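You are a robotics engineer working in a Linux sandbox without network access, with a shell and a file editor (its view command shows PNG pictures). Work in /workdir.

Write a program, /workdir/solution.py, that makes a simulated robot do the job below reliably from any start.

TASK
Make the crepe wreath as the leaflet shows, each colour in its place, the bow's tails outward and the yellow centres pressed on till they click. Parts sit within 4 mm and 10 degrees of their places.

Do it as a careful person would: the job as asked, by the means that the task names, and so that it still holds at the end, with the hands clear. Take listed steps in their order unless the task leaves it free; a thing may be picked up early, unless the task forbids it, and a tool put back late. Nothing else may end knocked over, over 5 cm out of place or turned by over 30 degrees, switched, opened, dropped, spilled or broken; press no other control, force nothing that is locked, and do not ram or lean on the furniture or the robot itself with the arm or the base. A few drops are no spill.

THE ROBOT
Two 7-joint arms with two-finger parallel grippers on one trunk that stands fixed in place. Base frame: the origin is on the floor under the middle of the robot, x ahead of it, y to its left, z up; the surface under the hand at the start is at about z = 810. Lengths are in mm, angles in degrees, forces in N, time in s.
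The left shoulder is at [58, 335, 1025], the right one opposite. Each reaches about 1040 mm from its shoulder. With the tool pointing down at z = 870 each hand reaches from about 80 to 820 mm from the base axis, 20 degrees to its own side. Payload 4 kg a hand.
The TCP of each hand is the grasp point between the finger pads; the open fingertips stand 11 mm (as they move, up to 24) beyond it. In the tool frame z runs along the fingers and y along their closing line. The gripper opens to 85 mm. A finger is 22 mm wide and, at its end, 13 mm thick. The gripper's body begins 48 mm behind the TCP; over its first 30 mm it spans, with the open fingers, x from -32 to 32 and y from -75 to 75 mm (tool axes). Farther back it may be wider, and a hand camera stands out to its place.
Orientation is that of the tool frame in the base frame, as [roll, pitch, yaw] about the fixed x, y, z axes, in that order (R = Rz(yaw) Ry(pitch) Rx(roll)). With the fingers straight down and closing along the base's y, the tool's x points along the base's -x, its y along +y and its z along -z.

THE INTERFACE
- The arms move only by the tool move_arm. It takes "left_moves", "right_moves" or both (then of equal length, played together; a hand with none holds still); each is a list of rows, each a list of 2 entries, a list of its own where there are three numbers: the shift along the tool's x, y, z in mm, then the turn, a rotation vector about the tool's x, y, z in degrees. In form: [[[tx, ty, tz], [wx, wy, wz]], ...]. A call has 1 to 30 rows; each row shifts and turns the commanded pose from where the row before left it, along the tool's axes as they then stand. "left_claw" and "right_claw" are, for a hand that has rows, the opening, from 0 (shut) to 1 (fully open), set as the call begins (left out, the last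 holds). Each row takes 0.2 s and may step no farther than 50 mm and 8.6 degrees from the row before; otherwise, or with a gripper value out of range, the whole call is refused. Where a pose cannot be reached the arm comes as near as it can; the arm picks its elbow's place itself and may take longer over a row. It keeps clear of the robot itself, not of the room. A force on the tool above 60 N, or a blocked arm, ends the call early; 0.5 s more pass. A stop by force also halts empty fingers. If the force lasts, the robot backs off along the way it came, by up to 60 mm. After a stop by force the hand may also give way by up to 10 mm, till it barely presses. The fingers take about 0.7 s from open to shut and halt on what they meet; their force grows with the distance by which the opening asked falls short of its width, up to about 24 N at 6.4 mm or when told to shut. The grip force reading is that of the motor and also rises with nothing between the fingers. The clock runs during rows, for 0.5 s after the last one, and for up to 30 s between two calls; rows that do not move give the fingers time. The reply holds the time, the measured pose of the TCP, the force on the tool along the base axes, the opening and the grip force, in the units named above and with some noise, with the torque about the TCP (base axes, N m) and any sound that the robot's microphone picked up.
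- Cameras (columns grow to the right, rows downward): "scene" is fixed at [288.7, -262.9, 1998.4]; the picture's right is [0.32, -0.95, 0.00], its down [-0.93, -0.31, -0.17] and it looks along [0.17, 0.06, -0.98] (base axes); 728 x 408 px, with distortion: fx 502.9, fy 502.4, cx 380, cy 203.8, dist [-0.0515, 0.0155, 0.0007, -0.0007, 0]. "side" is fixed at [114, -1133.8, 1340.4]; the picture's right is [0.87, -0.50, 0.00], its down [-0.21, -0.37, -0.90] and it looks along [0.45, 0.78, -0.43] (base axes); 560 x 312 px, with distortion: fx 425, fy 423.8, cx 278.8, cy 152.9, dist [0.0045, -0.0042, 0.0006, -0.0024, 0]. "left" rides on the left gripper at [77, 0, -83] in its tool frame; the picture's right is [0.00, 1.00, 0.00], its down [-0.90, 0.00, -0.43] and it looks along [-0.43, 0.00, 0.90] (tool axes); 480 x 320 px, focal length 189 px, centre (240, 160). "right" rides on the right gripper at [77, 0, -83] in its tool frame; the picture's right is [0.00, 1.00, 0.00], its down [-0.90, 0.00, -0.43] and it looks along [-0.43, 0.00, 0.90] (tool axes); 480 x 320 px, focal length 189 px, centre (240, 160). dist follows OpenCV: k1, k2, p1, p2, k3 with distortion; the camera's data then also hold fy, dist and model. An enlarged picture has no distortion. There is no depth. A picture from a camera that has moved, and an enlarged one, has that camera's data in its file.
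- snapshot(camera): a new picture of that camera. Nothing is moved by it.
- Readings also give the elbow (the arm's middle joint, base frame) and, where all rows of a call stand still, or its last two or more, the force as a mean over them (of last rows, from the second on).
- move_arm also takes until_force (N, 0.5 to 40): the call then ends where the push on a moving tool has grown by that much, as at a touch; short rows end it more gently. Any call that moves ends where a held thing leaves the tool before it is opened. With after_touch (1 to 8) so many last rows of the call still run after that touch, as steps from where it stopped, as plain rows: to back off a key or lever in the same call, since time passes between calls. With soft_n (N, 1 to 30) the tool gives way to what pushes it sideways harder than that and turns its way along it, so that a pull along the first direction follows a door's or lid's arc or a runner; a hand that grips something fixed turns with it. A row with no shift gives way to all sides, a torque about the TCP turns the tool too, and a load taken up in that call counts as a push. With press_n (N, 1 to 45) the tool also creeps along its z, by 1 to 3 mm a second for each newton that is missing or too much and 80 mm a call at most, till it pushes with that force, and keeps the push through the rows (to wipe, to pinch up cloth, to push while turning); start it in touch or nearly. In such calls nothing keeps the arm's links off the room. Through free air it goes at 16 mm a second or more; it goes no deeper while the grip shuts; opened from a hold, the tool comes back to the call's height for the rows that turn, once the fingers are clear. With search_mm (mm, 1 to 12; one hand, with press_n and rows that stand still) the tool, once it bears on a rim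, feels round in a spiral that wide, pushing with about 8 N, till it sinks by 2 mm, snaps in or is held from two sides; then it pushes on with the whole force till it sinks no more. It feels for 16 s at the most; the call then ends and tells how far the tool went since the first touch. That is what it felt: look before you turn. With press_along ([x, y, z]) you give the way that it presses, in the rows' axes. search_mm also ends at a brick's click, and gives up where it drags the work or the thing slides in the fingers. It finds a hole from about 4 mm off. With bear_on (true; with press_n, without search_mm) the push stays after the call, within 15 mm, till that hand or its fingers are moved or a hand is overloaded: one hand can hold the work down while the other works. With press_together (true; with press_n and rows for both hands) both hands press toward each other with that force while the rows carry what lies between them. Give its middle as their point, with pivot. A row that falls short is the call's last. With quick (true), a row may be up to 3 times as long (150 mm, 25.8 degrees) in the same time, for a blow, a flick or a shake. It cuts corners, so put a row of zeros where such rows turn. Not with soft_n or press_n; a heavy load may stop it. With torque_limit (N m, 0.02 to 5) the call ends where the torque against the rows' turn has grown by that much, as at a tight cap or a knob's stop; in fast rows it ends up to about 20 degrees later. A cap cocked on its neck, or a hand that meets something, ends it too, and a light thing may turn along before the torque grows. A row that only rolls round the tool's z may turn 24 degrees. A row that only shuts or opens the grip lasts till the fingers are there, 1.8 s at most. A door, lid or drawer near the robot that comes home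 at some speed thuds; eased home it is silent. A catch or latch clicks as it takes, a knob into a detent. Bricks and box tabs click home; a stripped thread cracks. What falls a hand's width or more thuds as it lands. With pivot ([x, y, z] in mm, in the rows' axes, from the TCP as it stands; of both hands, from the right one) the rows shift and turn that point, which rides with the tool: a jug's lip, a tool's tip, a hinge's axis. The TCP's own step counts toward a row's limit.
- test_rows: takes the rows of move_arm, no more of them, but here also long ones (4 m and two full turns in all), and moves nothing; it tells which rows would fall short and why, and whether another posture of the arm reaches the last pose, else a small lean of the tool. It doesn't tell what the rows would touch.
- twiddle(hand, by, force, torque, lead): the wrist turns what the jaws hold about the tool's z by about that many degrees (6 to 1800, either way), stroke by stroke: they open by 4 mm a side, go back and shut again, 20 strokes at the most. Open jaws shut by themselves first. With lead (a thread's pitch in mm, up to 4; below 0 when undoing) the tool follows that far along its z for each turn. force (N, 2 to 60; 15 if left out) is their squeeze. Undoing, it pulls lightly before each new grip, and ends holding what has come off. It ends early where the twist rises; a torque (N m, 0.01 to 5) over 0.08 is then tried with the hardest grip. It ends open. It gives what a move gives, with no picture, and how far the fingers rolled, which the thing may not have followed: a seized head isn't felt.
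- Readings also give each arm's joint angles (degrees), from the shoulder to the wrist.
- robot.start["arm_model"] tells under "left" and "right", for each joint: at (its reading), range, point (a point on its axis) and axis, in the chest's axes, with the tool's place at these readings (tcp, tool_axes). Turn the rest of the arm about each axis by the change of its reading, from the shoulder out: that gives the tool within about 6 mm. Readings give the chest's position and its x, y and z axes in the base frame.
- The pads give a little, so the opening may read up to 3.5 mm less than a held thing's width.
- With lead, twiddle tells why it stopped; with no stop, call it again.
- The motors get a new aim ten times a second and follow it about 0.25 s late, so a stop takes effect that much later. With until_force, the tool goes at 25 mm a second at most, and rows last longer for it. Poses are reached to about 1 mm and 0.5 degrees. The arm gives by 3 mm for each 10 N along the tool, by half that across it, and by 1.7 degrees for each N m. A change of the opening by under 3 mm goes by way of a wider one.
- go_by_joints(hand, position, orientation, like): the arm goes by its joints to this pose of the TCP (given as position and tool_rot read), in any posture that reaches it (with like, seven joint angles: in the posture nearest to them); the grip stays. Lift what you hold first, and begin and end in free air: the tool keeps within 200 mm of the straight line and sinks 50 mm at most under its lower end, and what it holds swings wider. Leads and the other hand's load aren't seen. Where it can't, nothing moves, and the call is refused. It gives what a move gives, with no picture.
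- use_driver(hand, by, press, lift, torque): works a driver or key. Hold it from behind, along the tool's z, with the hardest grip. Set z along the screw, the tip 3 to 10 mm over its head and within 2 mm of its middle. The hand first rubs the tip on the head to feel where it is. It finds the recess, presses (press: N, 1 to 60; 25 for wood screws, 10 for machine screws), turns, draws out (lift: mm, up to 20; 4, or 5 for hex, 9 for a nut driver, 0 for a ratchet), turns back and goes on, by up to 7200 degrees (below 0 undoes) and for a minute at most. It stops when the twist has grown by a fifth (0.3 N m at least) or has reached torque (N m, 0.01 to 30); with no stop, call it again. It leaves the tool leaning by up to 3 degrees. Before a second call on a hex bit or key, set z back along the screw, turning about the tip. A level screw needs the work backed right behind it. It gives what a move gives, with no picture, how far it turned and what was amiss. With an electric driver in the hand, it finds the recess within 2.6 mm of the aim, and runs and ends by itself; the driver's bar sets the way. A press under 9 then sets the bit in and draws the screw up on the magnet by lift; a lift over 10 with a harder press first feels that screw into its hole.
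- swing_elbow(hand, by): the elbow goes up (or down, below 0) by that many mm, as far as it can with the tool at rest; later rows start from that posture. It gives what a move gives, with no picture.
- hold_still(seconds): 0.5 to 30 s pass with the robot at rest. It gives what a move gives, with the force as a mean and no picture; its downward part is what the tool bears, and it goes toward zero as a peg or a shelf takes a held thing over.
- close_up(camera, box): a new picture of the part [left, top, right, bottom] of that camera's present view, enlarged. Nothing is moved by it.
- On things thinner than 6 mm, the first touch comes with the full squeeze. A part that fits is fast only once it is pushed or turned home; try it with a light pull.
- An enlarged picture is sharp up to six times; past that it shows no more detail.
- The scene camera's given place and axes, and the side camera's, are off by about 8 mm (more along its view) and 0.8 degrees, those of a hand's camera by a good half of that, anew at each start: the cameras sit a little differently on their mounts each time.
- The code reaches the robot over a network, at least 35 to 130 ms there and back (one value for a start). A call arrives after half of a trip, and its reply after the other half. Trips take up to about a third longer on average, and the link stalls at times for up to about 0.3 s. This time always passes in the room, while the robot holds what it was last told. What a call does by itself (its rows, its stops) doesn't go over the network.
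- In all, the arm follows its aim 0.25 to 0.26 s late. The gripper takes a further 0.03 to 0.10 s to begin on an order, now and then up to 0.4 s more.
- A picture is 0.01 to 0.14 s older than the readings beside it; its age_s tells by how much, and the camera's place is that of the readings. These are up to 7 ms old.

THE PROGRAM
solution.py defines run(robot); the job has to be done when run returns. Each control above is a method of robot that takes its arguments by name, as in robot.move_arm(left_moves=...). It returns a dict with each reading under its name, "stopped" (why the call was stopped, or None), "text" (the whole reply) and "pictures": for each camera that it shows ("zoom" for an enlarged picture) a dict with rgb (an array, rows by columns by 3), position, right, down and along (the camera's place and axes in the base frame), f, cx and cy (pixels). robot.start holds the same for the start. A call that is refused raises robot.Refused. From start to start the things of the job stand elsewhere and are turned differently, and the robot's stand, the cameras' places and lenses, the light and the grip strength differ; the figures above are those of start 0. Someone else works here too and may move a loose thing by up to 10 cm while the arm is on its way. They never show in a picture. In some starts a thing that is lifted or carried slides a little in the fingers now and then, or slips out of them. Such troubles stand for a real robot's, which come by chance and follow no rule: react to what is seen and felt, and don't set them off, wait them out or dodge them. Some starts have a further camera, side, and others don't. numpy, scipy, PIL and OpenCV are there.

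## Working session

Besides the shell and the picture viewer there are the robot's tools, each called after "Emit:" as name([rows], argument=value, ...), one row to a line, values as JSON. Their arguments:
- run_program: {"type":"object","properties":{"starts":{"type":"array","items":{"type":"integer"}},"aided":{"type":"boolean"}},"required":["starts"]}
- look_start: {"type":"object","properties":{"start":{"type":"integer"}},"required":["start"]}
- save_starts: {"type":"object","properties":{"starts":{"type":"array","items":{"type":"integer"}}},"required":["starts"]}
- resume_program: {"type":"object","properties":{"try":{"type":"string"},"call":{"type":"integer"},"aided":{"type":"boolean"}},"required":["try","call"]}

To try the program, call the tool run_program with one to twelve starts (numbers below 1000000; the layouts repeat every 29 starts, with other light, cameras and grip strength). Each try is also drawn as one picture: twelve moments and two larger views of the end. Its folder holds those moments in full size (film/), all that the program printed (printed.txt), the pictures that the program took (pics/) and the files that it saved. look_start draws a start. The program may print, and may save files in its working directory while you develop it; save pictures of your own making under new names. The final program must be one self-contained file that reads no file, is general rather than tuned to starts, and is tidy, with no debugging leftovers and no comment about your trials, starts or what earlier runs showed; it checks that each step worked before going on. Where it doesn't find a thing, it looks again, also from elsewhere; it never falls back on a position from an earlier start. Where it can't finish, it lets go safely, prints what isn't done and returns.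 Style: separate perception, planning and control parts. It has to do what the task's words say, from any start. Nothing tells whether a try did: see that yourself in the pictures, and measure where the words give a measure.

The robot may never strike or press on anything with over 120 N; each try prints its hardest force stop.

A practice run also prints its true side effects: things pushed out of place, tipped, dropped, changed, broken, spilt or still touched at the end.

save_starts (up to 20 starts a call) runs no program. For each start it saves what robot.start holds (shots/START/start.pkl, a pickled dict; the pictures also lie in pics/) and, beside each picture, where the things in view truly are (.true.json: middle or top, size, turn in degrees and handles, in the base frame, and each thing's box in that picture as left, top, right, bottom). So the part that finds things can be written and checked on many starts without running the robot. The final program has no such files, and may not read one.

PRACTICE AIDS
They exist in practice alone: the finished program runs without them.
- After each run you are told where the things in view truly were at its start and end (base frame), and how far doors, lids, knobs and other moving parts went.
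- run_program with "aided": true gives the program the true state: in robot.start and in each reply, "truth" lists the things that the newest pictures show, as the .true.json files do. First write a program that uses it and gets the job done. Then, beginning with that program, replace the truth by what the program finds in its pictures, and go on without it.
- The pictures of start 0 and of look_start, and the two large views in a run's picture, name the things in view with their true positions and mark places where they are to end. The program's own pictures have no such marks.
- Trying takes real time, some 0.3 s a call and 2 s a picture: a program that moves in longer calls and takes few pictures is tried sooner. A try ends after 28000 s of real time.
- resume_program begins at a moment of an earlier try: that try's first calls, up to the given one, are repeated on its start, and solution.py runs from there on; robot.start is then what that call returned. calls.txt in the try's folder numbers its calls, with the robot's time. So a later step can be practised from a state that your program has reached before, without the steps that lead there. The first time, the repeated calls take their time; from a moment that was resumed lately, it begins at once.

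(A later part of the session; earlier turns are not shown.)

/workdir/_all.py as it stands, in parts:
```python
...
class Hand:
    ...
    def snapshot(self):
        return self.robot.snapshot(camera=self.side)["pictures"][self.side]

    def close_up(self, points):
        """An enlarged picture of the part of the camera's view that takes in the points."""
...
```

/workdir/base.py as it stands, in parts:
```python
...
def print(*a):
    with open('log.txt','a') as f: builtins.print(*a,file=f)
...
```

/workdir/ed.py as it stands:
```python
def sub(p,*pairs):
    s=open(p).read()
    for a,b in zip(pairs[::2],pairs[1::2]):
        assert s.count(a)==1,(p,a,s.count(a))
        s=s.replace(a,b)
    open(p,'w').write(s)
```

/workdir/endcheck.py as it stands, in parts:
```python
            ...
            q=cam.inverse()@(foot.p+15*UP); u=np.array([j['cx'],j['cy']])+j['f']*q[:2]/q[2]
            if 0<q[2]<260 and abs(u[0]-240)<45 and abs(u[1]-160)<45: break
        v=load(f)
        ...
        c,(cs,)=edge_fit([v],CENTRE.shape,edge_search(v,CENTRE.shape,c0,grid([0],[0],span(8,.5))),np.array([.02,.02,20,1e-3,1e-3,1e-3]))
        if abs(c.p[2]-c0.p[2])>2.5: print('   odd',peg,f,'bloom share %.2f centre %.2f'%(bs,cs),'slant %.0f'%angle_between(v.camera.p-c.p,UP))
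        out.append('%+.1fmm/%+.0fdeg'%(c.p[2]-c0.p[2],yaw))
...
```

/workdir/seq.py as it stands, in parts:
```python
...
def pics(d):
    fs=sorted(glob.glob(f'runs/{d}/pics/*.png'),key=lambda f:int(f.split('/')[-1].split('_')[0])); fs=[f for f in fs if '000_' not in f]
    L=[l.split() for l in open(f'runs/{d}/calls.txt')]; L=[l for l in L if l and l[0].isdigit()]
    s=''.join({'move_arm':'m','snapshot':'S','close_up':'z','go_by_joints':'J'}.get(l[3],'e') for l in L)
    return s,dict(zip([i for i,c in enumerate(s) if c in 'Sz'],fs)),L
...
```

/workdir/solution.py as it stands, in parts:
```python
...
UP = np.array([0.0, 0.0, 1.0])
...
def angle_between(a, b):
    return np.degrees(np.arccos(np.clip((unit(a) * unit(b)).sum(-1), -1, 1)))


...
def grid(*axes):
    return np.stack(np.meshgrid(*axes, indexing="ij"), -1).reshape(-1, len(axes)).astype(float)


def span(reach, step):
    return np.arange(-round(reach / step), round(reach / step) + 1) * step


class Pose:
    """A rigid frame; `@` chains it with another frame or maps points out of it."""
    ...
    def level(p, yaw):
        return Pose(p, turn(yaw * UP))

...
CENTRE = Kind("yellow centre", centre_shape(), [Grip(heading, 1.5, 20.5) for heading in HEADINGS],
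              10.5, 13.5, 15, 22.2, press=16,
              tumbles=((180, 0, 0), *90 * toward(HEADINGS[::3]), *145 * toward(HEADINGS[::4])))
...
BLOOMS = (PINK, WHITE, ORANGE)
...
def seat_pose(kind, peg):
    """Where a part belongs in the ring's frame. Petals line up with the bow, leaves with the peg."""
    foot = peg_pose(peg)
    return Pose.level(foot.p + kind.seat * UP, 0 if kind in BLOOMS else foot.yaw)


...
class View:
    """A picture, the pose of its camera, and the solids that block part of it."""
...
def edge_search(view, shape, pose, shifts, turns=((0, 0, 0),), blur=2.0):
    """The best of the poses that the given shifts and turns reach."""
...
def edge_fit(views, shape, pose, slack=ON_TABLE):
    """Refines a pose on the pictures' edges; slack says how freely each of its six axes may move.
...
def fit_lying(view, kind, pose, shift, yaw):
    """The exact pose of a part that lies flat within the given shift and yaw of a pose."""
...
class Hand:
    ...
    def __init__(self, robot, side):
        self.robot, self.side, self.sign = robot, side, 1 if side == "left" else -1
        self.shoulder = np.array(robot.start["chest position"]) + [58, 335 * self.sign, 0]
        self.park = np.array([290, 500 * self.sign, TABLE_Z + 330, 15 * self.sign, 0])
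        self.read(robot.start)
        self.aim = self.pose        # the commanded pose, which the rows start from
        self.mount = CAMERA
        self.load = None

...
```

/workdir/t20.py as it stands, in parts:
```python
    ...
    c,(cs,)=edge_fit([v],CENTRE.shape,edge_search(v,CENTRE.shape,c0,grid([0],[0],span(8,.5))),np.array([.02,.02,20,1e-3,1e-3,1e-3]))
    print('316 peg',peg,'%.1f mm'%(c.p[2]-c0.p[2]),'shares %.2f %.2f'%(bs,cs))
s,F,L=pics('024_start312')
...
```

Emit:
run_program(starts=[324,325,326,327,328,329,332,335,341,345,348,351], aided=false)

```text
start 324: the program ran to its end; ended at 782 s after 488 calls; force stops 0; side effects: none; picture: runs/025_start324/film.png
truly, at the start (base frame, mm): wreath ring middle [558.0, -150.0, 832.0], turned -90.0 degrees; leaf pair middle [656.0, -368.0, 814.0], turned -113.0 degrees; pink crepe bloom middle [521.0, 49.0, 816.0], turned 7.0 degrees; leaf pair middle [387.0, -382.0, 814.0], turned -84.0 degrees; white crepe bloom middle [359.0, 162.0, 816.0], turned -59.0 degrees; leaf pair middle [557.0, -423.0, 814.0], turned -92.0 degrees; orange crepe bloom middle [774.0, 183.0, 816.0], turned -63.0 degrees; leaf pair middle [462.0, -585.0, 814.0], turned 99.0 degrees; pink crepe bloom middle [638.0, 191.0, 816.0], turned -63.0 degrees; leaf pair middle [649.0, -629.0, 814.0], turned 2.0 degrees; white crepe bloom middle [633.0, 78.0, 816.0], turned 0.0 degrees; leaf pair middle [607.0, -705.0, 814.0], turned -9.0 degrees; orange crepe bloom middle [332.0, -50.0, 816.0], turned -142.0 degrees; crepe bow middle [703.0, -507.0, 820.0], turned -149.0 degrees; small flower centre middle [369.0, 283.0, 817.0], turned -148.0 degrees; small flower centre middle [522.0, 338.0, 817.0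], turned 10.0 degrees
truly, at the end (base frame, mm): wreath ring middle [560.0, -150.0, 832.0], turned -90.0 degrees; leaf pair middle [498.0, -72.0, 828.0], turned -52.0 degrees; pink crepe bloom middle [497.0, -228.0, 839.0], turned 0.0 degrees; leaf pair middle [582.0, -247.0, 828.0], turned -78.0 degrees; white crepe bloom middle [581.0, -248.0, 839.0], turned -90.0 degrees; leaf pair middle [583.0, -52.0, 828.0], turned -103.0 degrees; orange crepe bloom middle [498.0, -72.0, 839.0], turned -89.0 degrees; leaf pair middle [650.0, -107.0, 828.0], turned -154.0 degrees; pink crepe bloom middle [650.0, -107.0, 839.0], turned -90.0 degrees; leaf pair middle [650.0, -194.0, 828.0], turned -26.0 degrees; white crepe bloom middle [582.0, -52.0, 839.0], turned -1.0 degrees; leaf pair middle [497.0, -228.0, 828.0], turned 51.0 degrees; orange crepe bloom middle [650.0, -194.0, 839.0], turned 179.0 degrees; crepe bow middle [440.0, -150.0, 834.0], turned 180.0 degrees; small flower centre middle [650.0, -107.0, 853.0], turned 177.0 degrees; small flower centre middle [582.0, -53.0, 853.0], turned -35.0 degrees

start 325: the program ran to its end; ended at 806 s after 509 calls; force stops 0; side effects: none; picture: runs/025_start325/film.png
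truly, at the start (base frame, mm): wreath ring middle [612.0, -85.0, 832.0], turned -88.0 degrees; leaf pair middle [849.0, -412.0, 814.0], turned -125.0 degrees; pink crepe bloom middle [492.0, 99.0, 816.0], turned -173.0 degrees; leaf pair middle [570.0, -331.0, 814.0], turned -84.0 degrees; white crepe bloom middle [405.0, -26.0, 816.0], turned 58.0 degrees; leaf pair middle [409.0, -370.0, 814.0], turned 0.0 degrees; orange crepe bloom middle [768.0, 262.0, 816.0], turned -5.0 degrees; leaf pair middle [420.0, -509.0, 814.0], turned 123.0 degrees; pink crepe bloom middle [351.0, 310.0, 816.0], turned -126.0 degrees; leaf pair middle [507.0, -390.0, 814.0], turned -96.0 degrees; white crepe bloom middle [643.0, 173.0, 816.0], turned -55.0 degrees; leaf pair middle [605.0, -478.0, 814.0], turned -105.0 degrees; orange crepe bloom middle [406.0, -226.0, 816.0], turned -20.0 degrees; crepe bow middle [661.0, -280.0, 820.0], turned 61.0 degrees; small flower centre middle [592.0, 374.0, 817.0], turned 160.0 degrees; small flower centre middle [815.0, 354.0, 817.0], turned 146.0 degrees
truly, at the end (base frame, mm): wreath ring middle [616.0, -85.0, 832.0], turned -88.0 degrees; leaf pair middle [551.0, -9.0, 828.0], turned -50.0 degrees; pink crepe bloom middle [556.0, -165.0, 839.0], turned -178.0 degrees; leaf pair middle [642.0, -181.0, 828.0], turned -75.0 degrees; white crepe bloom middle [641.0, -182.0, 839.0], turned 47.0 degrees; leaf pair middle [556.0, -165.0, 828.0], turned 53.0 degrees; orange crepe bloom middle [551.0, -9.0, 839.0], turned -43.0 degrees; leaf pair middle [707.0, -125.0, 828.0], turned 156.0 degrees; pink crepe bloom middle [705.0, -38.0, 839.0], turned -177.0 degrees; leaf pair middle [705.0, -38.0, 828.0], turned -152.0 degrees; white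 crepe bloom middle [635.0, 14.0, 839.0], turned -86.0 degrees; leaf pair middle [635.0, 13.0, 828.0], turned -100.0 degrees; orange crepe bloom middle [707.0, -125.0, 839.0], turned 2.0 degrees; crepe bow middle [496.0, -88.0, 834.0], turned -178.0 degrees; small flower centre middle [635.0, 13.0, 853.0], turned 131.0 degrees; small flower centre middle [704.0, -38.0, 853.0], turned 113.0 degrees
Aiming anew: the yellow centre sits differently in the fingers.

start 326: the program ran to its end; ended at 841 s after 521 calls; force stops 0; side effects: none; picture: runs/025_start326/film.png
truly, at the start (base frame, mm): wreath ring middle [571.0, -280.0, 832.0], turned -176.0 degrees; leaf pair middle [360.0, -405.0, 814.0], turned 171.0 degrees; pink crepe bloom middle [414.0, -80.0, 816.0], turned -107.0 degrees; leaf pair middle [237.0, -633.0, 814.0], turned -2.0 degrees; white crepe bloom middle [499.0, 271.0, 816.0], turned -73.0 degrees; leaf pair middle [519.0, -497.0, 814.0], turned -74.0 degrees; orange crepe bloom middle [619.0, 257.0, 816.0], turned 168.0 degrees; leaf pair middle [353.0, -550.0, 814.0], turned 23.0 degrees; pink crepe bloom middle [497.0, 160.0, 816.0], turned -106.0 degrees; leaf pair middle [627.0, -510.0, 814.0], turned 175.0 degrees; white crepe bloom middle [540.0, -49.0, 816.0], turned -36.0 degrees; leaf pair middle [406.0, -698.0, 814.0], turned 25.0 degrees; orange crepe bloom middle [354.0, -249.0, 816.0], turned 174.0 degrees; crepe bow middle [765.0, -544.0, 820.0], turned -161.0 degrees; small flower centre middle [534.0, 59.0, 817.0], turned 155.0 degrees; small flower centre middle [677.0, 56.0, 817.0], turned 63.0 degrees
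truly, at the end (base frame, mm): wreath ring middle [574.0, -281.0, 832.0], turned -176.0 degrees; leaf pair middle [491.0, -224.0, 828.0], turned 146.0 degrees; pink crepe bloom middle [624.0, -367.0, 839.0], turned -131.0 degrees; leaf pair middle [673.0, -295.0, 828.0], turned -9.0 degrees; white crepe bloom middle [673.0, -296.0, 839.0], turned -131.0 degrees; leaf pair middle [623.0, -367.0, 828.0], turned -61.0 degrees; orange crepe bloom middle [647.0, -213.0, 839.0], turned 97.0 degrees; leaf pair middle [648.0, -213.0, 828.0], turned 43.0 degrees; pink crepe bloom middle [491.0, -224.0, 839.0], turned -131.0 degrees; leaf pair middle [478.0, -310.0, 828.0], turned -163.0 degrees; white crepe bloom middle [478.0, -310.0, 839.0], turned -82.0 degrees; leaf pair middle [537.0, -374.0, 828.0], turned 70.0 degrees; orange crepe bloom middle [536.0, -374.0, 839.0], turned 139.0 degrees; crepe bow middle [565.0, -161.0, 834.0], turned 94.0 degrees; small flower centre middle [478.0, -310.0, 853.0], turned 110.0 degrees; small flower centre middle [647.0, -213.0, 853.0], turned 48.0 degrees
Aiming anew: the pink bloom sits differently in the fingers.
Aiming anew: the white bloom sits differently in the fingers.
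Aiming anew: the yellow centre sits differently in the fingers.

start 327: the program ran to its end; ended at 971 s after 565 calls; force stops 0; side effects: none; picture: runs/025_start327/film.png
truly, at the start (base frame, mm): wreath ring middle [714.0, -176.0, 832.0], turned -90.0 degrees; leaf pair middle [503.0, -216.0, 814.0], turned -162.0 degrees; pink crepe bloom middle [425.0, 117.0, 816.0], turned -79.0 degrees; leaf pair middle [608.0, -567.0, 814.0], turned -113.0 degrees; white crepe bloom middle [509.0, 6.0, 816.0], turned 65.0 degrees; leaf pair middle [718.0, -391.0, 814.0], turned -111.0 degrees; orange crepe bloom middle [781.0, 5.0, 816.0], turned -86.0 degrees; leaf pair middle [591.0, -676.0, 814.0], turned -158.0 degrees; pink crepe bloom middle [559.0, 210.0, 816.0], turned 62.0 degrees; leaf pair middle [840.0, -648.0, 814.0], turned 163.0 degrees; white crepe bloom middle [633.0, 39.0, 816.0], turned -26.0 degrees; leaf pair middle [718.0, -613.0, 814.0], turned -79.0 degrees; orange crepe bloom middle [461.0, -104.0, 816.0], turned 101.0 degrees; crepe bow middle [854.0, -474.0, 820.0], turned -84.0 degrees; small flower centre middle [1014.0, 125.0, 817.0], turned 108.0 degrees; small flower centre middle [644.0, 159.0, 817.0], turned 157.0 degrees
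truly, at the end (base frame, mm): wreath ring middle [717.0, -175.0, 832.0], turned -90.0 degrees; leaf pair middle [655.0, -253.0, 828.0], turned -129.0 degrees; pink crepe bloom middle [654.0, -253.0, 839.0], turned -136.0 degrees; leaf pair middle [739.0, -272.0, 828.0], turned -78.0 degrees; white crepe bloom middle [739.0, -273.0, 839.0], turned 45.0 degrees; leaf pair middle [740.0, -78.0, 828.0], turned -103.0 degrees; orange crepe bloom middle [655.0, -97.0, 839.0], turned -89.0 degrees; leaf pair middle [807.0, -132.0, 828.0], turned -155.0 degrees; pink crepe bloom middle [807.0, -132.0, 839.0], turned 45.0 degrees; leaf pair middle [655.0, -96.0, 828.0], turned 128.0 degrees; white crepe bloom middle [740.0, -77.0, 839.0], turned -45.0 degrees; leaf pair middle [807.0, -219.0, 828.0], turned -26.0 degrees; orange crepe bloom middle [807.0, -219.0, 839.0], turned 45.0 degrees; crepe bow middle [598.0, -174.0, 834.0], turned 180.0 degrees; small flower centre middle [655.0, -96.0, 853.0], turned 148.0 degrees; small flower centre middle [807.0, -132.0, 853.0], turned 120.0 degrees
Trying again: the leaf pair was missed by the fingers.
Trying again: the yellow centre slipped.

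start 328: the program ran to its end; ended at 828 s after 490 calls; force stops 0; side effects: none; picture: runs/025_start328/film.png
truly, at the start (base frame, mm): wreath ring middle [558.0, -150.0, 832.0], turned -90.0 degrees; leaf pair middle [595.0, -301.0, 814.0], turned 179.0 degrees; pink crepe bloom middle [477.0, 72.0, 816.0], turned 58.0 degrees; leaf pair middle [504.0, -503.0, 814.0], turned -105.0 degrees; white crepe bloom middle [362.0, -85.0, 816.0], turned -122.0 degrees; leaf pair middle [585.0, -433.0, 814.0], turned -103.0 degrees; orange crepe bloom middle [684.0, 275.0, 816.0], turned 35.0 degrees; leaf pair middle [361.0, -527.0, 814.0], turned 164.0 degrees; pink crepe bloom middle [547.0, 231.0, 816.0], turned -18.0 degrees; leaf pair middle [551.0, -615.0, 814.0], turned 23.0 degrees; white crepe bloom middle [602.0, 88.0, 816.0], turned 177.0 degrees; leaf pair middle [378.0, -411.0, 814.0], turned -83.0 degrees; orange crepe bloom middle [287.0, 162.0, 816.0], turned -65.0 degrees; crepe bow middle [720.0, -476.0, 820.0], turned -102.0 degrees; small flower centre middle [431.0, 221.0, 817.0], turned -66.0 degrees; small flower centre middle [278.0, 66.0, 817.0], turned -113.0 degrees
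truly, at the end (base frame, mm): wreath ring middle [560.0, -149.0, 832.0], turned -90.0 degrees; leaf pair middle [497.0, -227.0, 828.0], turned -129.0 degrees; pink crepe bloom middle [497.0, -227.0, 839.0], turned 45.0 degrees; leaf pair middle [497.0, -70.0, 828.0], turned -52.0 degrees; white crepe bloom middle [581.0, -247.0, 839.0], turned -136.0 degrees; leaf pair middle [582.0, -246.0, 828.0], turned -78.0 degrees; orange crepe bloom middle [498.0, -71.0, 839.0], turned -1.0 degrees; leaf pair middle [650.0, -193.0, 828.0], turned 154.0 degrees; pink crepe bloom middle [650.0, -106.0, 839.0], turned -45.0 degrees; leaf pair middle [650.0, -106.0, 828.0], turned 27.0 degrees; white crepe bloom middle [582.0, -52.0, 839.0], turned 179.0 degrees; leaf pair middle [583.0, -51.0, 828.0], turned -102.0 degrees; orange crepe bloom middle [650.0, -193.0, 839.0], turned -90.0 degrees; crepe bow middle [440.0, -148.0, 834.0], turned 180.0 degrees; small flower centre middle [650.0, -106.0, 853.0], turned -101.0 degrees; small flower centre middle [581.0, -247.0, 853.0], turned -164.0 degrees
Aiming anew: the bow sits differently in the fingers.
Aiming anew: the bow sits differently in the fingers.
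Aiming anew: the pink bloom sits differently in the fingers.
Aiming anew: the orange bloom sits differently in the fingers.

start 329: the program ran to its end; ended at 902 s after 528 calls; force stops 0; side effects: none; picture: runs/025_start329/film.png
truly, at the start (base frame, mm): wreath ring middle [561.0, -324.0, 832.0], turned -81.0 degrees; leaf pair middle [336.0, -275.0, 814.0], turned -8.0 degrees; pink crepe bloom middle [359.0, -99.0, 816.0], turned 149.0 degrees; leaf pair middle [555.0, -534.0, 814.0], turned -105.0 degrees; white crepe bloom middle [279.0, 55.0, 816.0], turned 126.0 degrees; leaf pair middle [225.0, -446.0, 814.0], turned 162.0 degrees; orange crepe bloom middle [593.0, 18.0, 816.0], turned -100.0 degrees; leaf pair middle [630.0, -736.0, 814.0], turned 36.0 degrees; pink crepe bloom middle [757.0, 91.0, 816.0], turned 88.0 degrees; leaf pair middle [471.0, -706.0, 814.0], turned -7.0 degrees; white crepe bloom middle [614.0, -92.0, 816.0], turned -91.0 degrees; leaf pair middle [253.0, -616.0, 814.0], turned -55.0 degrees; orange crepe bloom middle [462.0, 186.0, 816.0], turned 87.0 degrees; crepe bow middle [803.0, -641.0, 820.0], turned -42.0 degrees; small flower centre middle [670.0, 22.0, 817.0], turned -93.0 degrees; small flower centre middle [448.0, -69.0, 817.0], turned 86.0 degrees
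truly, at the end (base frame, mm): wreath ring middle [564.0, -324.0, 832.0], turned -82.0 degrees; leaf pair middle [573.0, -224.0, 828.0], turned 85.0 degrees; pink crepe bloom middle [514.0, -411.0, 839.0], turned 98.0 degrees; leaf pair middle [601.0, -417.0, 828.0], turned -70.0 degrees; white crepe bloom middle [572.0, -225.0, 839.0], turned 98.0 degrees; leaf pair middle [491.0, -256.0, 828.0], turned 137.0 degrees; orange crepe bloom middle [660.0, -354.0, 839.0], turned -127.0 degrees; leaf pair middle [648.0, -268.0, 828.0], turned 34.0 degrees; pink crepe bloom middle [648.0, -268.0, 839.0], turned 99.0 degrees; leaf pair middle [514.0, -411.0, 828.0], turned 60.0 degrees; white crepe bloom middle [601.0, -417.0, 839.0], turned -124.0 degrees; leaf pair middle [660.0, -354.0, 828.0], turned -17.0 degrees; orange crepe bloom middle [491.0, -256.0, 839.0], turned 53.0 degrees; crepe bow middle [446.0, -341.0, 834.0], turned -172.0 degrees; small flower centre middle [491.0, -256.0, 853.0], turned -106.0 degrees; small flower centre middle [660.0, -354.0, 853.0], turned 54.0 degrees
Aiming anew: the leaf pair sits differently in the fingers.
Trying again: the leaf pair slipped.

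start 332: the program ran to its end; ended at 884 s after 534 calls; force stops 0; side effects: none; picture: runs/025_start332/film.png
truly, at the start (base frame, mm): wreath ring middle [597.0, -246.0, 832.0], turned -88.0 degrees; leaf pair middle [539.0, -570.0, 814.0], turned 94.0 degrees; pink crepe bloom middle [553.0, -51.0, 816.0], turned 103.0 degrees; leaf pair middle [670.0, -537.0, 814.0], turned -141.0 degrees; white crepe bloom middle [638.0, 266.0, 816.0], turned 51.0 degrees; leaf pair middle [713.0, -686.0, 814.0], turned -62.0 degrees; orange crepe bloom middle [364.0, -44.0, 816.0], turned 135.0 degrees; leaf pair middle [400.0, -536.0, 814.0], turned 169.0 degrees; pink crepe bloom middle [658.0, 97.0, 816.0], turned 80.0 degrees; leaf pair middle [304.0, -646.0, 814.0], turned 85.0 degrees; white crepe bloom middle [661.0, -17.0, 816.0], turned -20.0 degrees; leaf pair middle [537.0, -693.0, 814.0], turned -133.0 degrees; orange crepe bloom middle [423.0, -146.0, 816.0], turned 89.0 degrees; crepe bow middle [801.0, -527.0, 820.0], turned 99.0 degrees; small flower centre middle [460.0, -68.0, 817.0], turned -89.0 degrees; small flower centre middle [497.0, 35.0, 817.0], turned -64.0 degrees
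truly, at the end (base frame, mm): wreath ring middle [599.0, -246.0, 832.0], turned -88.0 degrees; leaf pair middle [625.0, -342.0, 828.0], turned 103.0 degrees; pink crepe bloom middle [539.0, -326.0, 839.0], turned 90.0 degrees; leaf pair middle [618.0, -147.0, 828.0], turned -100.0 degrees; white crepe bloom middle [617.0, -147.0, 839.0], turned 2.0 degrees; leaf pair middle [534.0, -170.0, 828.0], turned -50.0 degrees; orange crepe bloom middle [534.0, -170.0, 839.0], turned 92.0 degrees; leaf pair middle [539.0, -326.0, 828.0], turned -127.0 degrees; pink crepe bloom middle [688.0, -199.0, 839.0], turned 47.0 degrees; leaf pair middle [688.0, -199.0, 828.0], turned -152.0 degrees; white crepe bloom middle [624.0, -342.0, 839.0], turned -43.0 degrees; leaf pair middle [690.0, -286.0, 828.0], turned -23.0 degrees; orange crepe bloom middle [690.0, -285.0, 839.0], turned 93.0 degrees; crepe bow middle [479.0, -250.0, 834.0], turned -178.0 degrees; small flower centre middle [690.0, -286.0, 853.0], turned -80.0 degrees; small flower centre middle [687.0, -199.0, 853.0], turned -80.0 degrees
Trying again: the leaf pair was missed by the fingers.

start 335: the program ran to its end; ended at 870 s after 541 calls; force stops 0; side effects: none; picture: runs/025_start335/film.png
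truly, at the start (base frame, mm): wreath ring middle [623.0, -231.0, 832.0], turned 9.0 degrees; leaf pair middle [307.0, -548.0, 814.0], turned -172.0 degrees; pink crepe bloom middle [694.0, 225.0, 816.0], turned 90.0 degrees; leaf pair middle [906.0, -553.0, 814.0], turned -64.0 degrees; white crepe bloom middle [454.0, 223.0, 816.0], turned -159.0 degrees; leaf pair middle [538.0, -470.0, 814.0], turned -74.0 degrees; orange crepe bloom middle [582.0, 123.0, 816.0], turned -3.0 degrees; leaf pair middle [411.0, -405.0, 814.0], turned -104.0 degrees; pink crepe bloom middle [560.0, 284.0, 816.0], turned 4.0 degrees; leaf pair middle [482.0, -633.0, 814.0], turned 97.0 degrees; white crepe bloom middle [554.0, 25.0, 816.0], turned -157.0 degrees; leaf pair middle [634.0, -522.0, 814.0], turned -94.0 degrees; orange crepe bloom middle [386.0, -238.0, 816.0], turned -151.0 degrees; crepe bow middle [778.0, -546.0, 820.0], turned 71.0 degrees; small flower centre middle [394.0, -134.0, 817.0], turned -126.0 degrees; small flower centre middle [689.0, -64.0, 817.0], turned 49.0 degrees
truly, at the end (base frame, mm): wreath ring middle [628.0, -230.0, 832.0], turned 9.0 degrees; leaf pair middle [721.0, -193.0, 828.0], turned -158.0 degrees; pink crepe bloom middle [570.0, -149.0, 839.0], turned 54.0 degrees; leaf pair middle [561.0, -304.0, 828.0], turned 48.0 degrees; white crepe bloom middle [527.0, -224.0, 839.0], turned 145.0 degrees; leaf pair middle [528.0, -224.0, 828.0], turned -4.0 degrees; orange crepe bloom middle [561.0, -304.0, 839.0], turned -35.0 degrees; leaf pair middle [656.0, -134.0, 828.0], turned -106.0 degrees; pink crepe bloom middle [715.0, -279.0, 839.0], turned -36.0 degrees; leaf pair middle [715.0, -279.0, 828.0], turned 149.0 degrees;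 white crepe bloom middle [720.0, -193.0, 839.0], turned -171.0 degrees; leaf pair middle [570.0, -148.0, 828.0], turned -57.0 degrees; orange crepe bloom middle [656.0, -135.0, 839.0], turned -171.0 degrees; crepe bow middle [647.0, -348.0, 834.0], turned -81.0 degrees; small flower centre middle [715.0, -279.0, 853.0], turned -155.0 degrees; small flower centre middle [560.0, -304.0, 853.0], turned 22.0 degrees

start 341: the program ran to its end; ended at 891 s after 538 calls; force stops 0; side effects: none; picture: runs/025_start341/film.png
truly, at the start (base frame, mm): wreath ring middle [550.0, -244.0, 832.0], turned -89.0 degrees; leaf pair middle [391.0, -557.0, 814.0], turned 19.0 degrees; pink crepe bloom middle [333.0, -236.0, 816.0], turned 120.0 degrees; leaf pair middle [508.0, -451.0, 814.0], turned -84.0 degrees; white crepe bloom middle [336.0, -76.0, 816.0], turned -167.0 degrees; leaf pair middle [563.0, -444.0, 814.0], turned -86.0 degrees; orange crepe bloom middle [720.0, 187.0, 816.0], turned 161.0 degrees; leaf pair middle [471.0, -679.0, 814.0], turned -141.0 degrees; pink crepe bloom middle [391.0, 187.0, 816.0], turned -108.0 degrees; leaf pair middle [783.0, -768.0, 814.0], turned -21.0 degrees; white crepe bloom middle [543.0, 79.0, 816.0], turned 27.0 degrees; leaf pair middle [315.0, -392.0, 814.0], turned -123.0 degrees; orange crepe bloom middle [500.0, -35.0, 816.0], turned -93.0 degrees; crepe bow middle [669.0, -510.0, 820.0], turned -115.0 degrees; small flower centre middle [594.0, -46.0, 817.0], turned -155.0 degrees; small flower centre middle [665.0, -45.0, 817.0], turned -49.0 degrees
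truly, at the end (base frame, mm): wreath ring middle [553.0, -243.0, 832.0], turned -88.0 degrees; leaf pair middle [493.0, -322.0, 828.0], turned 53.0 degrees; pink crepe bloom middle [642.0, -197.0, 839.0], turned 92.0 degrees; leaf pair middle [579.0, -340.0, 828.0], turned -76.0 degrees; white crepe bloom middle [578.0, -339.0, 839.0], turned 138.0 degrees; leaf pair middle [645.0, -283.0, 828.0], turned -25.0 degrees; orange crepe bloom middle [488.0, -166.0, 839.0], turned 137.0 degrees; leaf pair middle [642.0, -197.0, 828.0], turned -152.0 degrees; pink crepe bloom middle [493.0, -323.0, 839.0], turned -178.0 degrees; leaf pair middle [488.0, -166.0, 828.0], turned -50.0 degrees; white crepe bloom middle [572.0, -144.0, 839.0], turned 0.0 degrees; leaf pair middle [573.0, -144.0, 828.0], turned -101.0 degrees; orange crepe bloom middle [645.0, -283.0, 839.0], turned -93.0 degrees; crepe bow middle [434.0, -247.0, 834.0], turned -178.0 degrees; small flower centre middle [644.0, -283.0, 853.0], turned -177.0 degrees; small flower centre middle [578.0, -339.0, 853.0], turned -95.0 degrees
Trying again: the orange bloom slipped.

start 345: the program ran to its end; ended at 965 s after 540 calls; force stops 0; side effects: none; picture: runs/025_start345/film.png
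truly, at the start (base frame, mm): wreath ring middle [392.0, -330.0, 832.0], turned 83.0 degrees; leaf pair middle [656.0, -538.0, 814.0], turned 120.0 degrees; pink crepe bloom middle [663.0, -78.0, 816.0], turned -68.0 degrees; leaf pair middle [330.0, -560.0, 814.0], turned 90.0 degrees; white crepe bloom middle [531.0, -71.0, 816.0], turned 10.0 degrees; leaf pair middle [431.0, -536.0, 814.0], turned -126.0 degrees; orange crepe bloom middle [738.0, 37.0, 816.0], turned -18.0 degrees; leaf pair middle [421.0, -788.0, 814.0], turned 130.0 degrees; pink crepe bloom middle [607.0, 42.0, 816.0], turned -28.0 degrees; leaf pair middle [625.0, -672.0, 814.0], turned -97.0 degrees; white crepe bloom middle [496.0, 68.0, 816.0], turned 111.0 degrees; leaf pair middle [838.0, -664.0, 814.0], turned 129.0 degrees; orange crepe bloom middle [334.0, -129.0, 816.0], turned -98.0 degrees; crepe bow middle [616.0, -230.0, 820.0], turned -62.0 degrees; small flower centre middle [364.0, -33.0, 817.0], turned -41.0 degrees; small flower centre middle [755.0, 163.0, 817.0], turned 162.0 degrees
truly, at the end (base frame, mm): wreath ring middle [393.0, -331.0, 832.0], turned 83.0 degrees; leaf pair middle [298.0, -363.0, 828.0], turned -162.0 degrees; pink crepe bloom middle [298.0, -363.0, 839.0], turned -98.0 degrees; leaf pair middle [358.0, -425.0, 828.0], turned 69.0 degrees; white crepe bloom middle [383.0, -232.0, 839.0], turned -8.0 degrees; leaf pair middle [383.0, -232.0, 828.0], turned -84.0 degrees; orange crepe bloom middle [445.0, -417.0, 839.0], turned -97.0 degrees; leaf pair middle [464.0, -262.0, 828.0], turned -137.0 degrees; pink crepe bloom middle [464.0, -261.0, 839.0], turned -53.0 degrees; leaf pair middle [309.0, -277.0, 828.0], turned 147.0 degrees;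 white crepe bloom middle [358.0, -425.0, 839.0], turned 40.0 degrees; leaf pair middle [445.0, -417.0, 828.0], turned 122.0 degrees; orange crepe bloom middle [309.0, -277.0, 839.0], turned -96.0 degrees; crepe bow middle [511.0, -346.0, 834.0], turned -7.0 degrees; small flower centre middle [464.0, -261.0, 853.0], turned -70.0 degrees; small flower centre middle [298.0, -363.0, 853.0], turned 108.0 degrees
Aiming anew: the leaf pair sits differently in the fingers.
Trying again: the yellow centre slipped.

start 348: the program ran to its end; ended at 856 s after 506 calls; force stops 0; side effects: none; picture: runs/025_start348/film.png
truly, at the start (base frame, mm): wreath ring middle [544.0, -205.0, 832.0], turned -92.0 degrees; leaf pair middle [280.0, -340.0, 814.0], turned 81.0 degrees; pink crepe bloom middle [511.0, 8.0, 816.0], turned -102.0 degrees; leaf pair middle [450.0, -421.0, 814.0], turned -138.0 degrees; white crepe bloom middle [511.0, 144.0, 816.0], turned -83.0 degrees; leaf pair middle [719.0, -736.0, 814.0], turned -5.0 degrees; orange crepe bloom middle [666.0, 148.0, 816.0], turned -82.0 degrees; leaf pair middle [657.0, -570.0, 814.0], turned -53.0 degrees; pink crepe bloom middle [582.0, 239.0, 816.0], turned 3.0 degrees; leaf pair middle [811.0, -496.0, 814.0], turned 117.0 degrees; white crepe bloom middle [634.0, 45.0, 816.0], turned -4.0 degrees; leaf pair middle [537.0, -556.0, 814.0], turned -111.0 degrees; orange crepe bloom middle [357.0, -77.0, 816.0], turned 90.0 degrees; crepe bow middle [580.0, -425.0, 820.0], turned -173.0 degrees; small flower centre middle [311.0, 188.0, 817.0], turned -7.0 degrees; small flower centre middle [374.0, 88.0, 817.0], turned -105.0 degrees
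truly, at the end (base frame, mm): wreath ring middle [544.0, -206.0, 832.0], turned -93.0 degrees; leaf pair middle [570.0, -109.0, 828.0], turned 73.0 degrees; pink crepe bloom middle [478.0, -282.0, 839.0], turned -138.0 degrees; leaf pair middle [632.0, -253.0, 828.0], turned 152.0 degrees; white crepe bloom middle [561.0, -304.0, 839.0], turned -138.0 degrees; leaf pair middle [636.0, -167.0, 828.0], turned 23.0 degrees; orange crepe bloom middle [485.0, -125.0, 839.0], turned -94.0 degrees; leaf pair middle [478.0, -281.0, 828.0], turned 48.0 degrees; pink crepe bloom middle [636.0, -167.0, 839.0], turned -47.0 degrees; leaf pair middle [485.0, -125.0, 828.0], turned 126.0 degrees; white crepe bloom middle [570.0, -109.0, 839.0], turned -4.0 degrees; leaf pair middle [561.0, -304.0, 828.0], turned -80.0 degrees; orange crepe bloom middle [632.0, -253.0, 839.0], turned 42.0 degrees; crepe bow middle [424.0, -200.0, 834.0], turned 178.0 degrees; small flower centre middle [562.0, -304.0, 853.0], turned -57.0 degrees; small flower centre middle [632.0, -253.0, 853.0], turned -164.0 degrees

start 351: the program ran to its end; ended at 964 s after 553 calls; force stops 0; side effects: none; picture: runs/025_start351/film.png
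truly, at the start (base frame, mm): wreath ring middle [436.0, -181.0, 832.0], turned 8.0 degrees; leaf pair middle [508.0, -385.0, 814.0], turned 6.0 degrees; pink crepe bloom middle [320.0, 28.0, 816.0], turned 167.0 degrees; leaf pair middle [618.0, -84.0, 814.0], turned 92.0 degrees; white crepe bloom middle [477.0, 216.0, 816.0], turned 76.0 degrees; leaf pair middle [331.0, -440.0, 814.0], turned -105.0 degrees; orange crepe bloom middle [625.0, 52.0, 816.0], turned 35.0 degrees; leaf pair middle [358.0, -572.0, 814.0], turned 51.0 degrees; pink crepe bloom middle [521.0, 346.0, 816.0], turned 78.0 degrees; leaf pair middle [546.0, -491.0, 814.0], turned -136.0 degrees; white crepe bloom middle [690.0, 283.0, 816.0], turned 0.0 degrees; leaf pair middle [643.0, -220.0, 814.0], turned -72.0 degrees; orange crepe bloom middle [475.0, 40.0, 816.0], turned 83.0 degrees; crepe bow middle [862.0, -431.0, 820.0], turned 5.0 degrees; small flower centre middle [446.0, 292.0, 817.0], turned 164.0 degrees; small flower centre middle [687.0, 212.0, 817.0], turned -164.0 degrees
truly, at the end (base frame, mm): wreath ring middle [437.0, -183.0, 832.0], turned 8.0 degrees; leaf pair middle [523.0, -234.0, 828.0], turned -31.0 degrees; pink crepe bloom middle [523.0, -234.0, 839.0], turned 142.0 degrees; leaf pair middle [468.0, -88.0, 828.0], turned 73.0 degrees; white crepe bloom middle [530.0, -147.0, 839.0], turned 53.0 degrees; leaf pair middle [367.0, -255.0, 828.0], turned -134.0 degrees; orange crepe bloom middle [468.0, -87.0, 839.0], turned 8.0 degrees; leaf pair middle [338.0, -174.0, 828.0], turned 175.0 degrees; pink crepe bloom middle [381.0, -99.0, 839.0], turned 6.0 degrees; leaf pair middle [530.0, -147.0, 828.0], turned -159.0 degrees; white crepe bloom middle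 [337.0, -174.0, 839.0], turned -36.0 degrees; leaf pair middle [381.0, -100.0, 828.0], turned -57.0 degrees; orange crepe bloom middle [367.0, -255.0, 839.0], turned 52.0 degrees; crepe bow middle [453.0, -301.0, 834.0], turned -82.0 degrees; small flower centre middle [467.0, -87.0, 853.0], turned 117.0 degrees; small flower centre middle [530.0, -147.0, 853.0], turned 172.0 degrees
Trying again: the leaf pair slipped.
Trying again: the leaf pair was missed by the fingers.
Trying again: the leaf pair slipped.
```

```bash
cd /workdir; python - <<'EOF'
from ed import sub
sub('endcheck.py',"abs(u[0]-240)<45 and abs(u[1]-160)<45: break","abs(u[0]-240)<60 and abs(u[1]-160)<90 and j['f']<600 and angle_between(cam.p-foot.p,UP)<40: break")
EOF
python endcheck.py 025; cmp solution.py runs/025_start351/solution.py && echo "solution.py is the file that ran"; grep -nE 'truth|pickle|open\(|_FORCE|_AIMED' solution.py; cat runs/025*/printed.txt | sed -E 's/the (leaf pair|bow|[a-z]+ bloom|yellow centre)/a part/' | sort | uniq -c; for p in slipped missed differently; do echo $p $(grep -l $p runs/025*/printed.txt | wc -l) tries; done
```

```text
025_start324 fit 0.70 -0.1mm/+1deg -0.7mm/+0deg +0.2mm/-1deg +0.6mm/+0deg -0.3mm/-1deg +0.8mm/+1deg 
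   odd 6 runs/025_start325/pics/544_zoom.png bloom share 0.40 centre 0.77 slant 9
025_start325 fit 0.61 +1.2mm/-0deg +0.9mm/-0deg +1.1mm/-0deg +0.3mm/+1deg -0.2mm/+2deg +2.7mm/+0deg 
025_start326 fit 0.89 +1.1mm/+0deg +0.2mm/+4deg -0.1mm/-1deg +1.1mm/+0deg +1.2mm/-0deg +0.5mm/+3deg 
025_start327 fit 0.98 +0.0mm/-0deg +0.1mm/+0deg +1.2mm/+0deg -0.7mm/-0deg +1.6mm/-0deg +0.0mm/+1deg 
025_start328 fit 0.88 +0.8mm/-0deg -0.3mm/-1deg +0.7mm/+0deg +0.8mm/-0deg -0.1mm/-1deg -0.3mm/-1deg 
025_start329 fit 0.89 +0.8mm/-0deg +1.0mm/+2deg +0.8mm/-1deg +1.3mm/+1deg +0.7mm/-1deg +0.5mm/-0deg 
   odd 1 runs/025_start332/pics/434_zoom.png bloom share 0.72 centre 0.44 slant 29
   odd 2 runs/025_start332/pics/459_zoom.png bloom share 0.76 centre 0.53 slant 33
   odd 3 runs/025_start332/pics/483_zoom.png bloom share 0.77 centre 0.36 slant 33
   odd 5 runs/025_start332/pics/533_zoom.png bloom share 0.70 centre 0.37 slant 33
   odd 6 runs/025_start332/pics/560_zoom.png bloom share 0.74 centre 0.44 slant 33
025_start332 fit 0.51 -11.9mm/-2deg +3.7mm/+0deg +4.0mm/+1deg +0.5mm/-0deg +8.6mm/+0deg +4.4mm/-0deg 
025_start335 fit 0.55 +0.6mm/-0deg -0.0mm/+0deg -0.3mm/-0deg +0.0mm/-0deg -0.9mm/+1deg +0.7mm/+0deg 
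025_start341 fit 0.90 +0.7mm/-0deg +0.2mm/+1deg +0.9mm/-5deg +0.5mm/+0deg -0.8mm/-1deg -0.6mm/-0deg 
025_start345 fit 0.69 +0.1mm/-1deg +0.7mm/-1deg -0.0mm/+1deg -0.2mm/-1deg +0.6mm/+2deg +1.3mm/-0deg 
025_start348 fit 0.73 -0.4mm/-0deg -0.3mm/-1deg +1.1mm/-0deg +0.6mm/+0deg -0.5mm/-1deg +1.4mm/-1deg 
025_start351 fit 0.89 -0.3mm/-1deg +0.3mm/-0deg +0.9mm/+1deg -0.9mm/-2deg +1.0mm/+1deg -0.0mm/-1deg 
solution.py is the file that ran
     10 Aiming anew: a part sits differently in the fingers.
      6 Trying again: a part slipped.
      3 Trying again: a part was missed by the fingers.
slipped 5 tries
missed 3 tries
differently 5 tries
```

View /workdir/m.png

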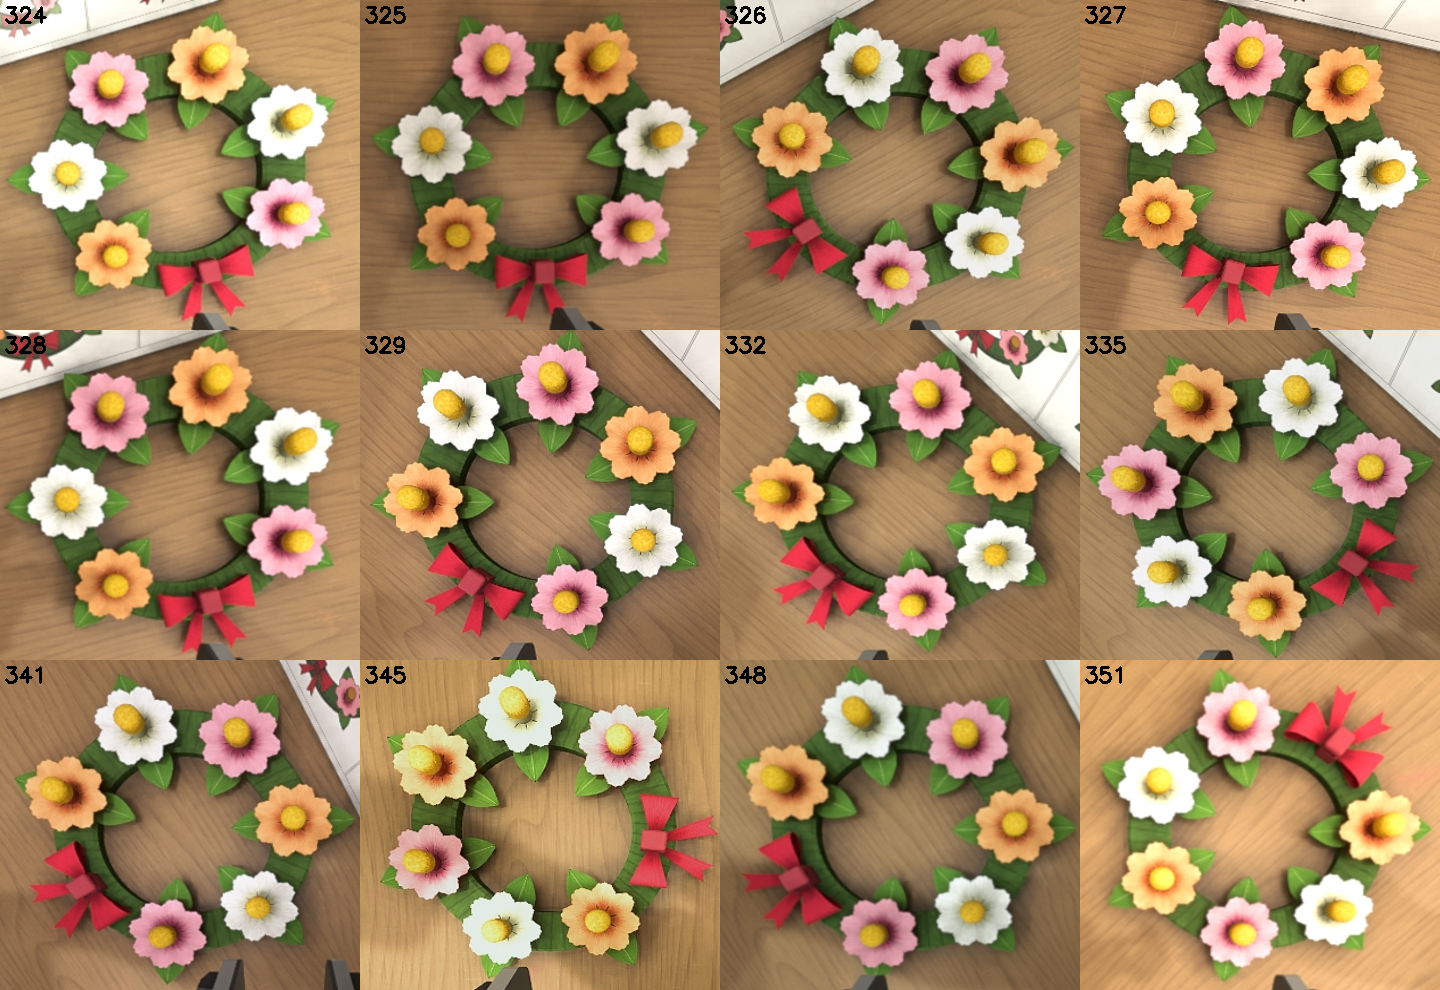

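```bash
cd /workdir; cat > t21.py <<'EOF'
import json,glob,numpy as np,cv2
from PIL import Image
from solution import *
def load(f):
    j=json.load(open(f[:-4]+'.json')); rgb=np.array(Image.open(f).convert('RGB'))
    return View(dict(rgb=rgb,f=j['f'],cx=j['cx'],cy=j['cy']),Pose(j['position'],np.array([j['right'],j['down'],j['along']]).T))
tiles=[]
for d,ring,jobs in (('025_start332',Pose.level([599,-246,810],-178),((1,434),(2,459),(3,483),(5,533),(6,560))),('025_start325',Pose.level([616,-85,810],-178),((6,543),))):
    fs=sorted(glob.glob(f'runs/{d}/pics/*.png'),key=lambda f:int(f.split('/')[-1].split('_')[0]))
    for peg,n in jobs:
        kind=BLOOMS[(peg-1)%3]; later=[f for f in fs if int(f.split('/')[-1].split('_')[0])>n and 'zoom' in f]
        for f in later[:1]+([later[-7+peg]] if '325' in d else []):
            v=load(f); b,bs=fit_lying(v,kind,ring@seat_pose(kind,peg),12,12); b=edge_fit([v],kind.shape[:3],b,np.array([5,5,5,1e-3,1e-3,5]))[0]
            c0=Pose(b.p+(CENTRE.seat-kind.seat)*UP)
            c,(cs,)=edge_fit([v],CENTRE.shape,edge_search(v,CENTRE.shape,c0,grid([0],[0],span(8,.5))),np.array([.02,.02,20,1e-3,1e-3,1e-3]))
            print(d,peg,f[-12:],'%+.1f mm'%(c.p[2]-c0.p[2]),'shares %.2f %.2f'%(bs,cs),'slant %.0f'%angle_between(v.camera.p-c.p,UP))
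EOF
python t21.py
```

```text
025_start332 1 447_zoom.png +0.3 mm shares 0.81 1.00 slant 28
025_start332 2 471_zoom.png -0.1 mm shares 0.78 0.98 slant 28
025_start332 3 497_zoom.png +0.3 mm shares 0.66 0.82 slant 29
025_start332 5 548_zoom.png -0.3 mm shares 0.80 0.98 slant 28
025_start332 6 571_zoom.png +0.3 mm shares 0.78 0.62 slant 28
025_start325 6 544_zoom.png +2.7 mm shares 0.39 0.77 slant 9
025_start325 6 554_zoom.png +4.8 mm shares 0.40 0.61 slant 4
```

```bash
cd /workdir; cp solution.py solution_final.py; cat > solution.py <<'EOF'
import numpy as np
def run(robot):
    pic = robot.snapshot(camera="scene")["pictures"]["scene"]
    seen = {}
    for x, y in [(556, -165), (641, -182), (707, -125), (705, -38), (635, 14), (551, -9)]:
        q = np.array([x, y, 850.0]) - pic["position"]
        u, v = (pic[c] + pic["f"] * (q @ np.array(pic[a])) / (q @ np.array(pic["along"])) for c, a in (("cx", "right"), ("cy", "down")))
        for t in robot.close_up(camera="scene", box=[int(u - 24), int(v - 16), int(u + 24), int(v + 16)]).get("truth", []):
            if "centre" in t["name"]:
                seen[str(t.get("centre", t))] = 1
    print(list(seen))
EOF
tail -1 runs/025_start325/calls.txt
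```

```text
509 806.4 s move_arm
```

Emit:
resume_program(try="runs/025_start325", call=509, aided=true)

```text
start 325: the program ran to its end; ended at 807 s after 7 calls; force stops 0; side effects: none; picture: runs/026_start325/film.png
truly, at the start (base frame, mm): wreath ring middle [612.0, -85.0, 832.0], turned -88.0 degrees; leaf pair middle [849.0, -412.0, 814.0], turned -125.0 degrees; pink crepe bloom middle [492.0, 99.0, 816.0], turned -173.0 degrees; leaf pair middle [570.0, -331.0, 814.0], turned -84.0 degrees; white crepe bloom middle [405.0, -26.0, 816.0], turned 58.0 degrees; leaf pair middle [409.0, -370.0, 814.0], turned 0.0 degrees; orange crepe bloom middle [768.0, 262.0, 816.0], turned -5.0 degrees; leaf pair middle [420.0, -509.0, 814.0], turned 123.0 degrees; pink crepe bloom middle [351.0, 310.0, 816.0], turned -126.0 degrees; leaf pair middle [507.0, -390.0, 814.0], turned -96.0 degrees; white crepe bloom middle [643.0, 173.0, 816.0], turned -55.0 degrees; leaf pair middle [605.0, -478.0, 814.0], turned -105.0 degrees; orange crepe bloom middle [406.0, -226.0, 816.0], turned -20.0 degrees; crepe bow middle [661.0, -280.0, 820.0], turned 61.0 degrees; small flower centre middle [592.0, 374.0, 817.0], turned 160.0 degrees; small flower centre middle [815.0, 354.0, 817.0], turned 146.0 degrees
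truly, at the end (base frame, mm): wreath ring middle [592.0, -95.0, 832.0], turned -91.0 degrees; leaf pair middle [531.0, -16.0, 828.0], turned -52.0 degrees; pink crepe bloom middle [529.0, -172.0, 839.0], turned 179.0 degrees; leaf pair middle [613.0, -193.0, 828.0], turned -79.0 degrees; white crepe bloom middle [613.0, -193.0, 839.0], turned 47.0 degrees; leaf pair middle [529.0, -172.0, 828.0], turned 50.0 degrees; orange crepe bloom middle [768.0, 262.0, 816.0], turned -5.0 degrees; leaf pair middle [682.0, -140.0, 828.0], turned 154.0 degrees; pink crepe bloom middle [683.0, -53.0, 839.0], turned 178.0 degrees; leaf pair middle [683.0, -53.0, 828.0], turned -157.0 degrees; white crepe bloom middle [674.0, 30.0, 818.0], turned -125.0 degrees; leaf pair middle [616.0, 2.0, 828.0], turned -100.0 degrees; orange crepe bloom middle [681.0, -140.0, 839.0], turned 0.0 degrees; crepe bow middle [473.0, -93.0, 834.0], turned 180.0 degrees; small flower centre middle [636.0, 14.0, 833.0], turned 134.0 degrees; small flower centre middle [815.0, 354.0, 817.0], turned 146.0 degrees
['[636.0, 14.0, 833.0]', '[815.0, 354.0, 817.0]']
```

```bash
cd /workdir; cp solution_final.py solution.py; cmp solution.py runs/025_start351/solution.py && echo "final file restored"; python -c "import solution; print(solution.run)"; wc -l solution.py
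```

```text
final file restored
<function run at 0x7f71987b2a20>
2175 solution.py
```

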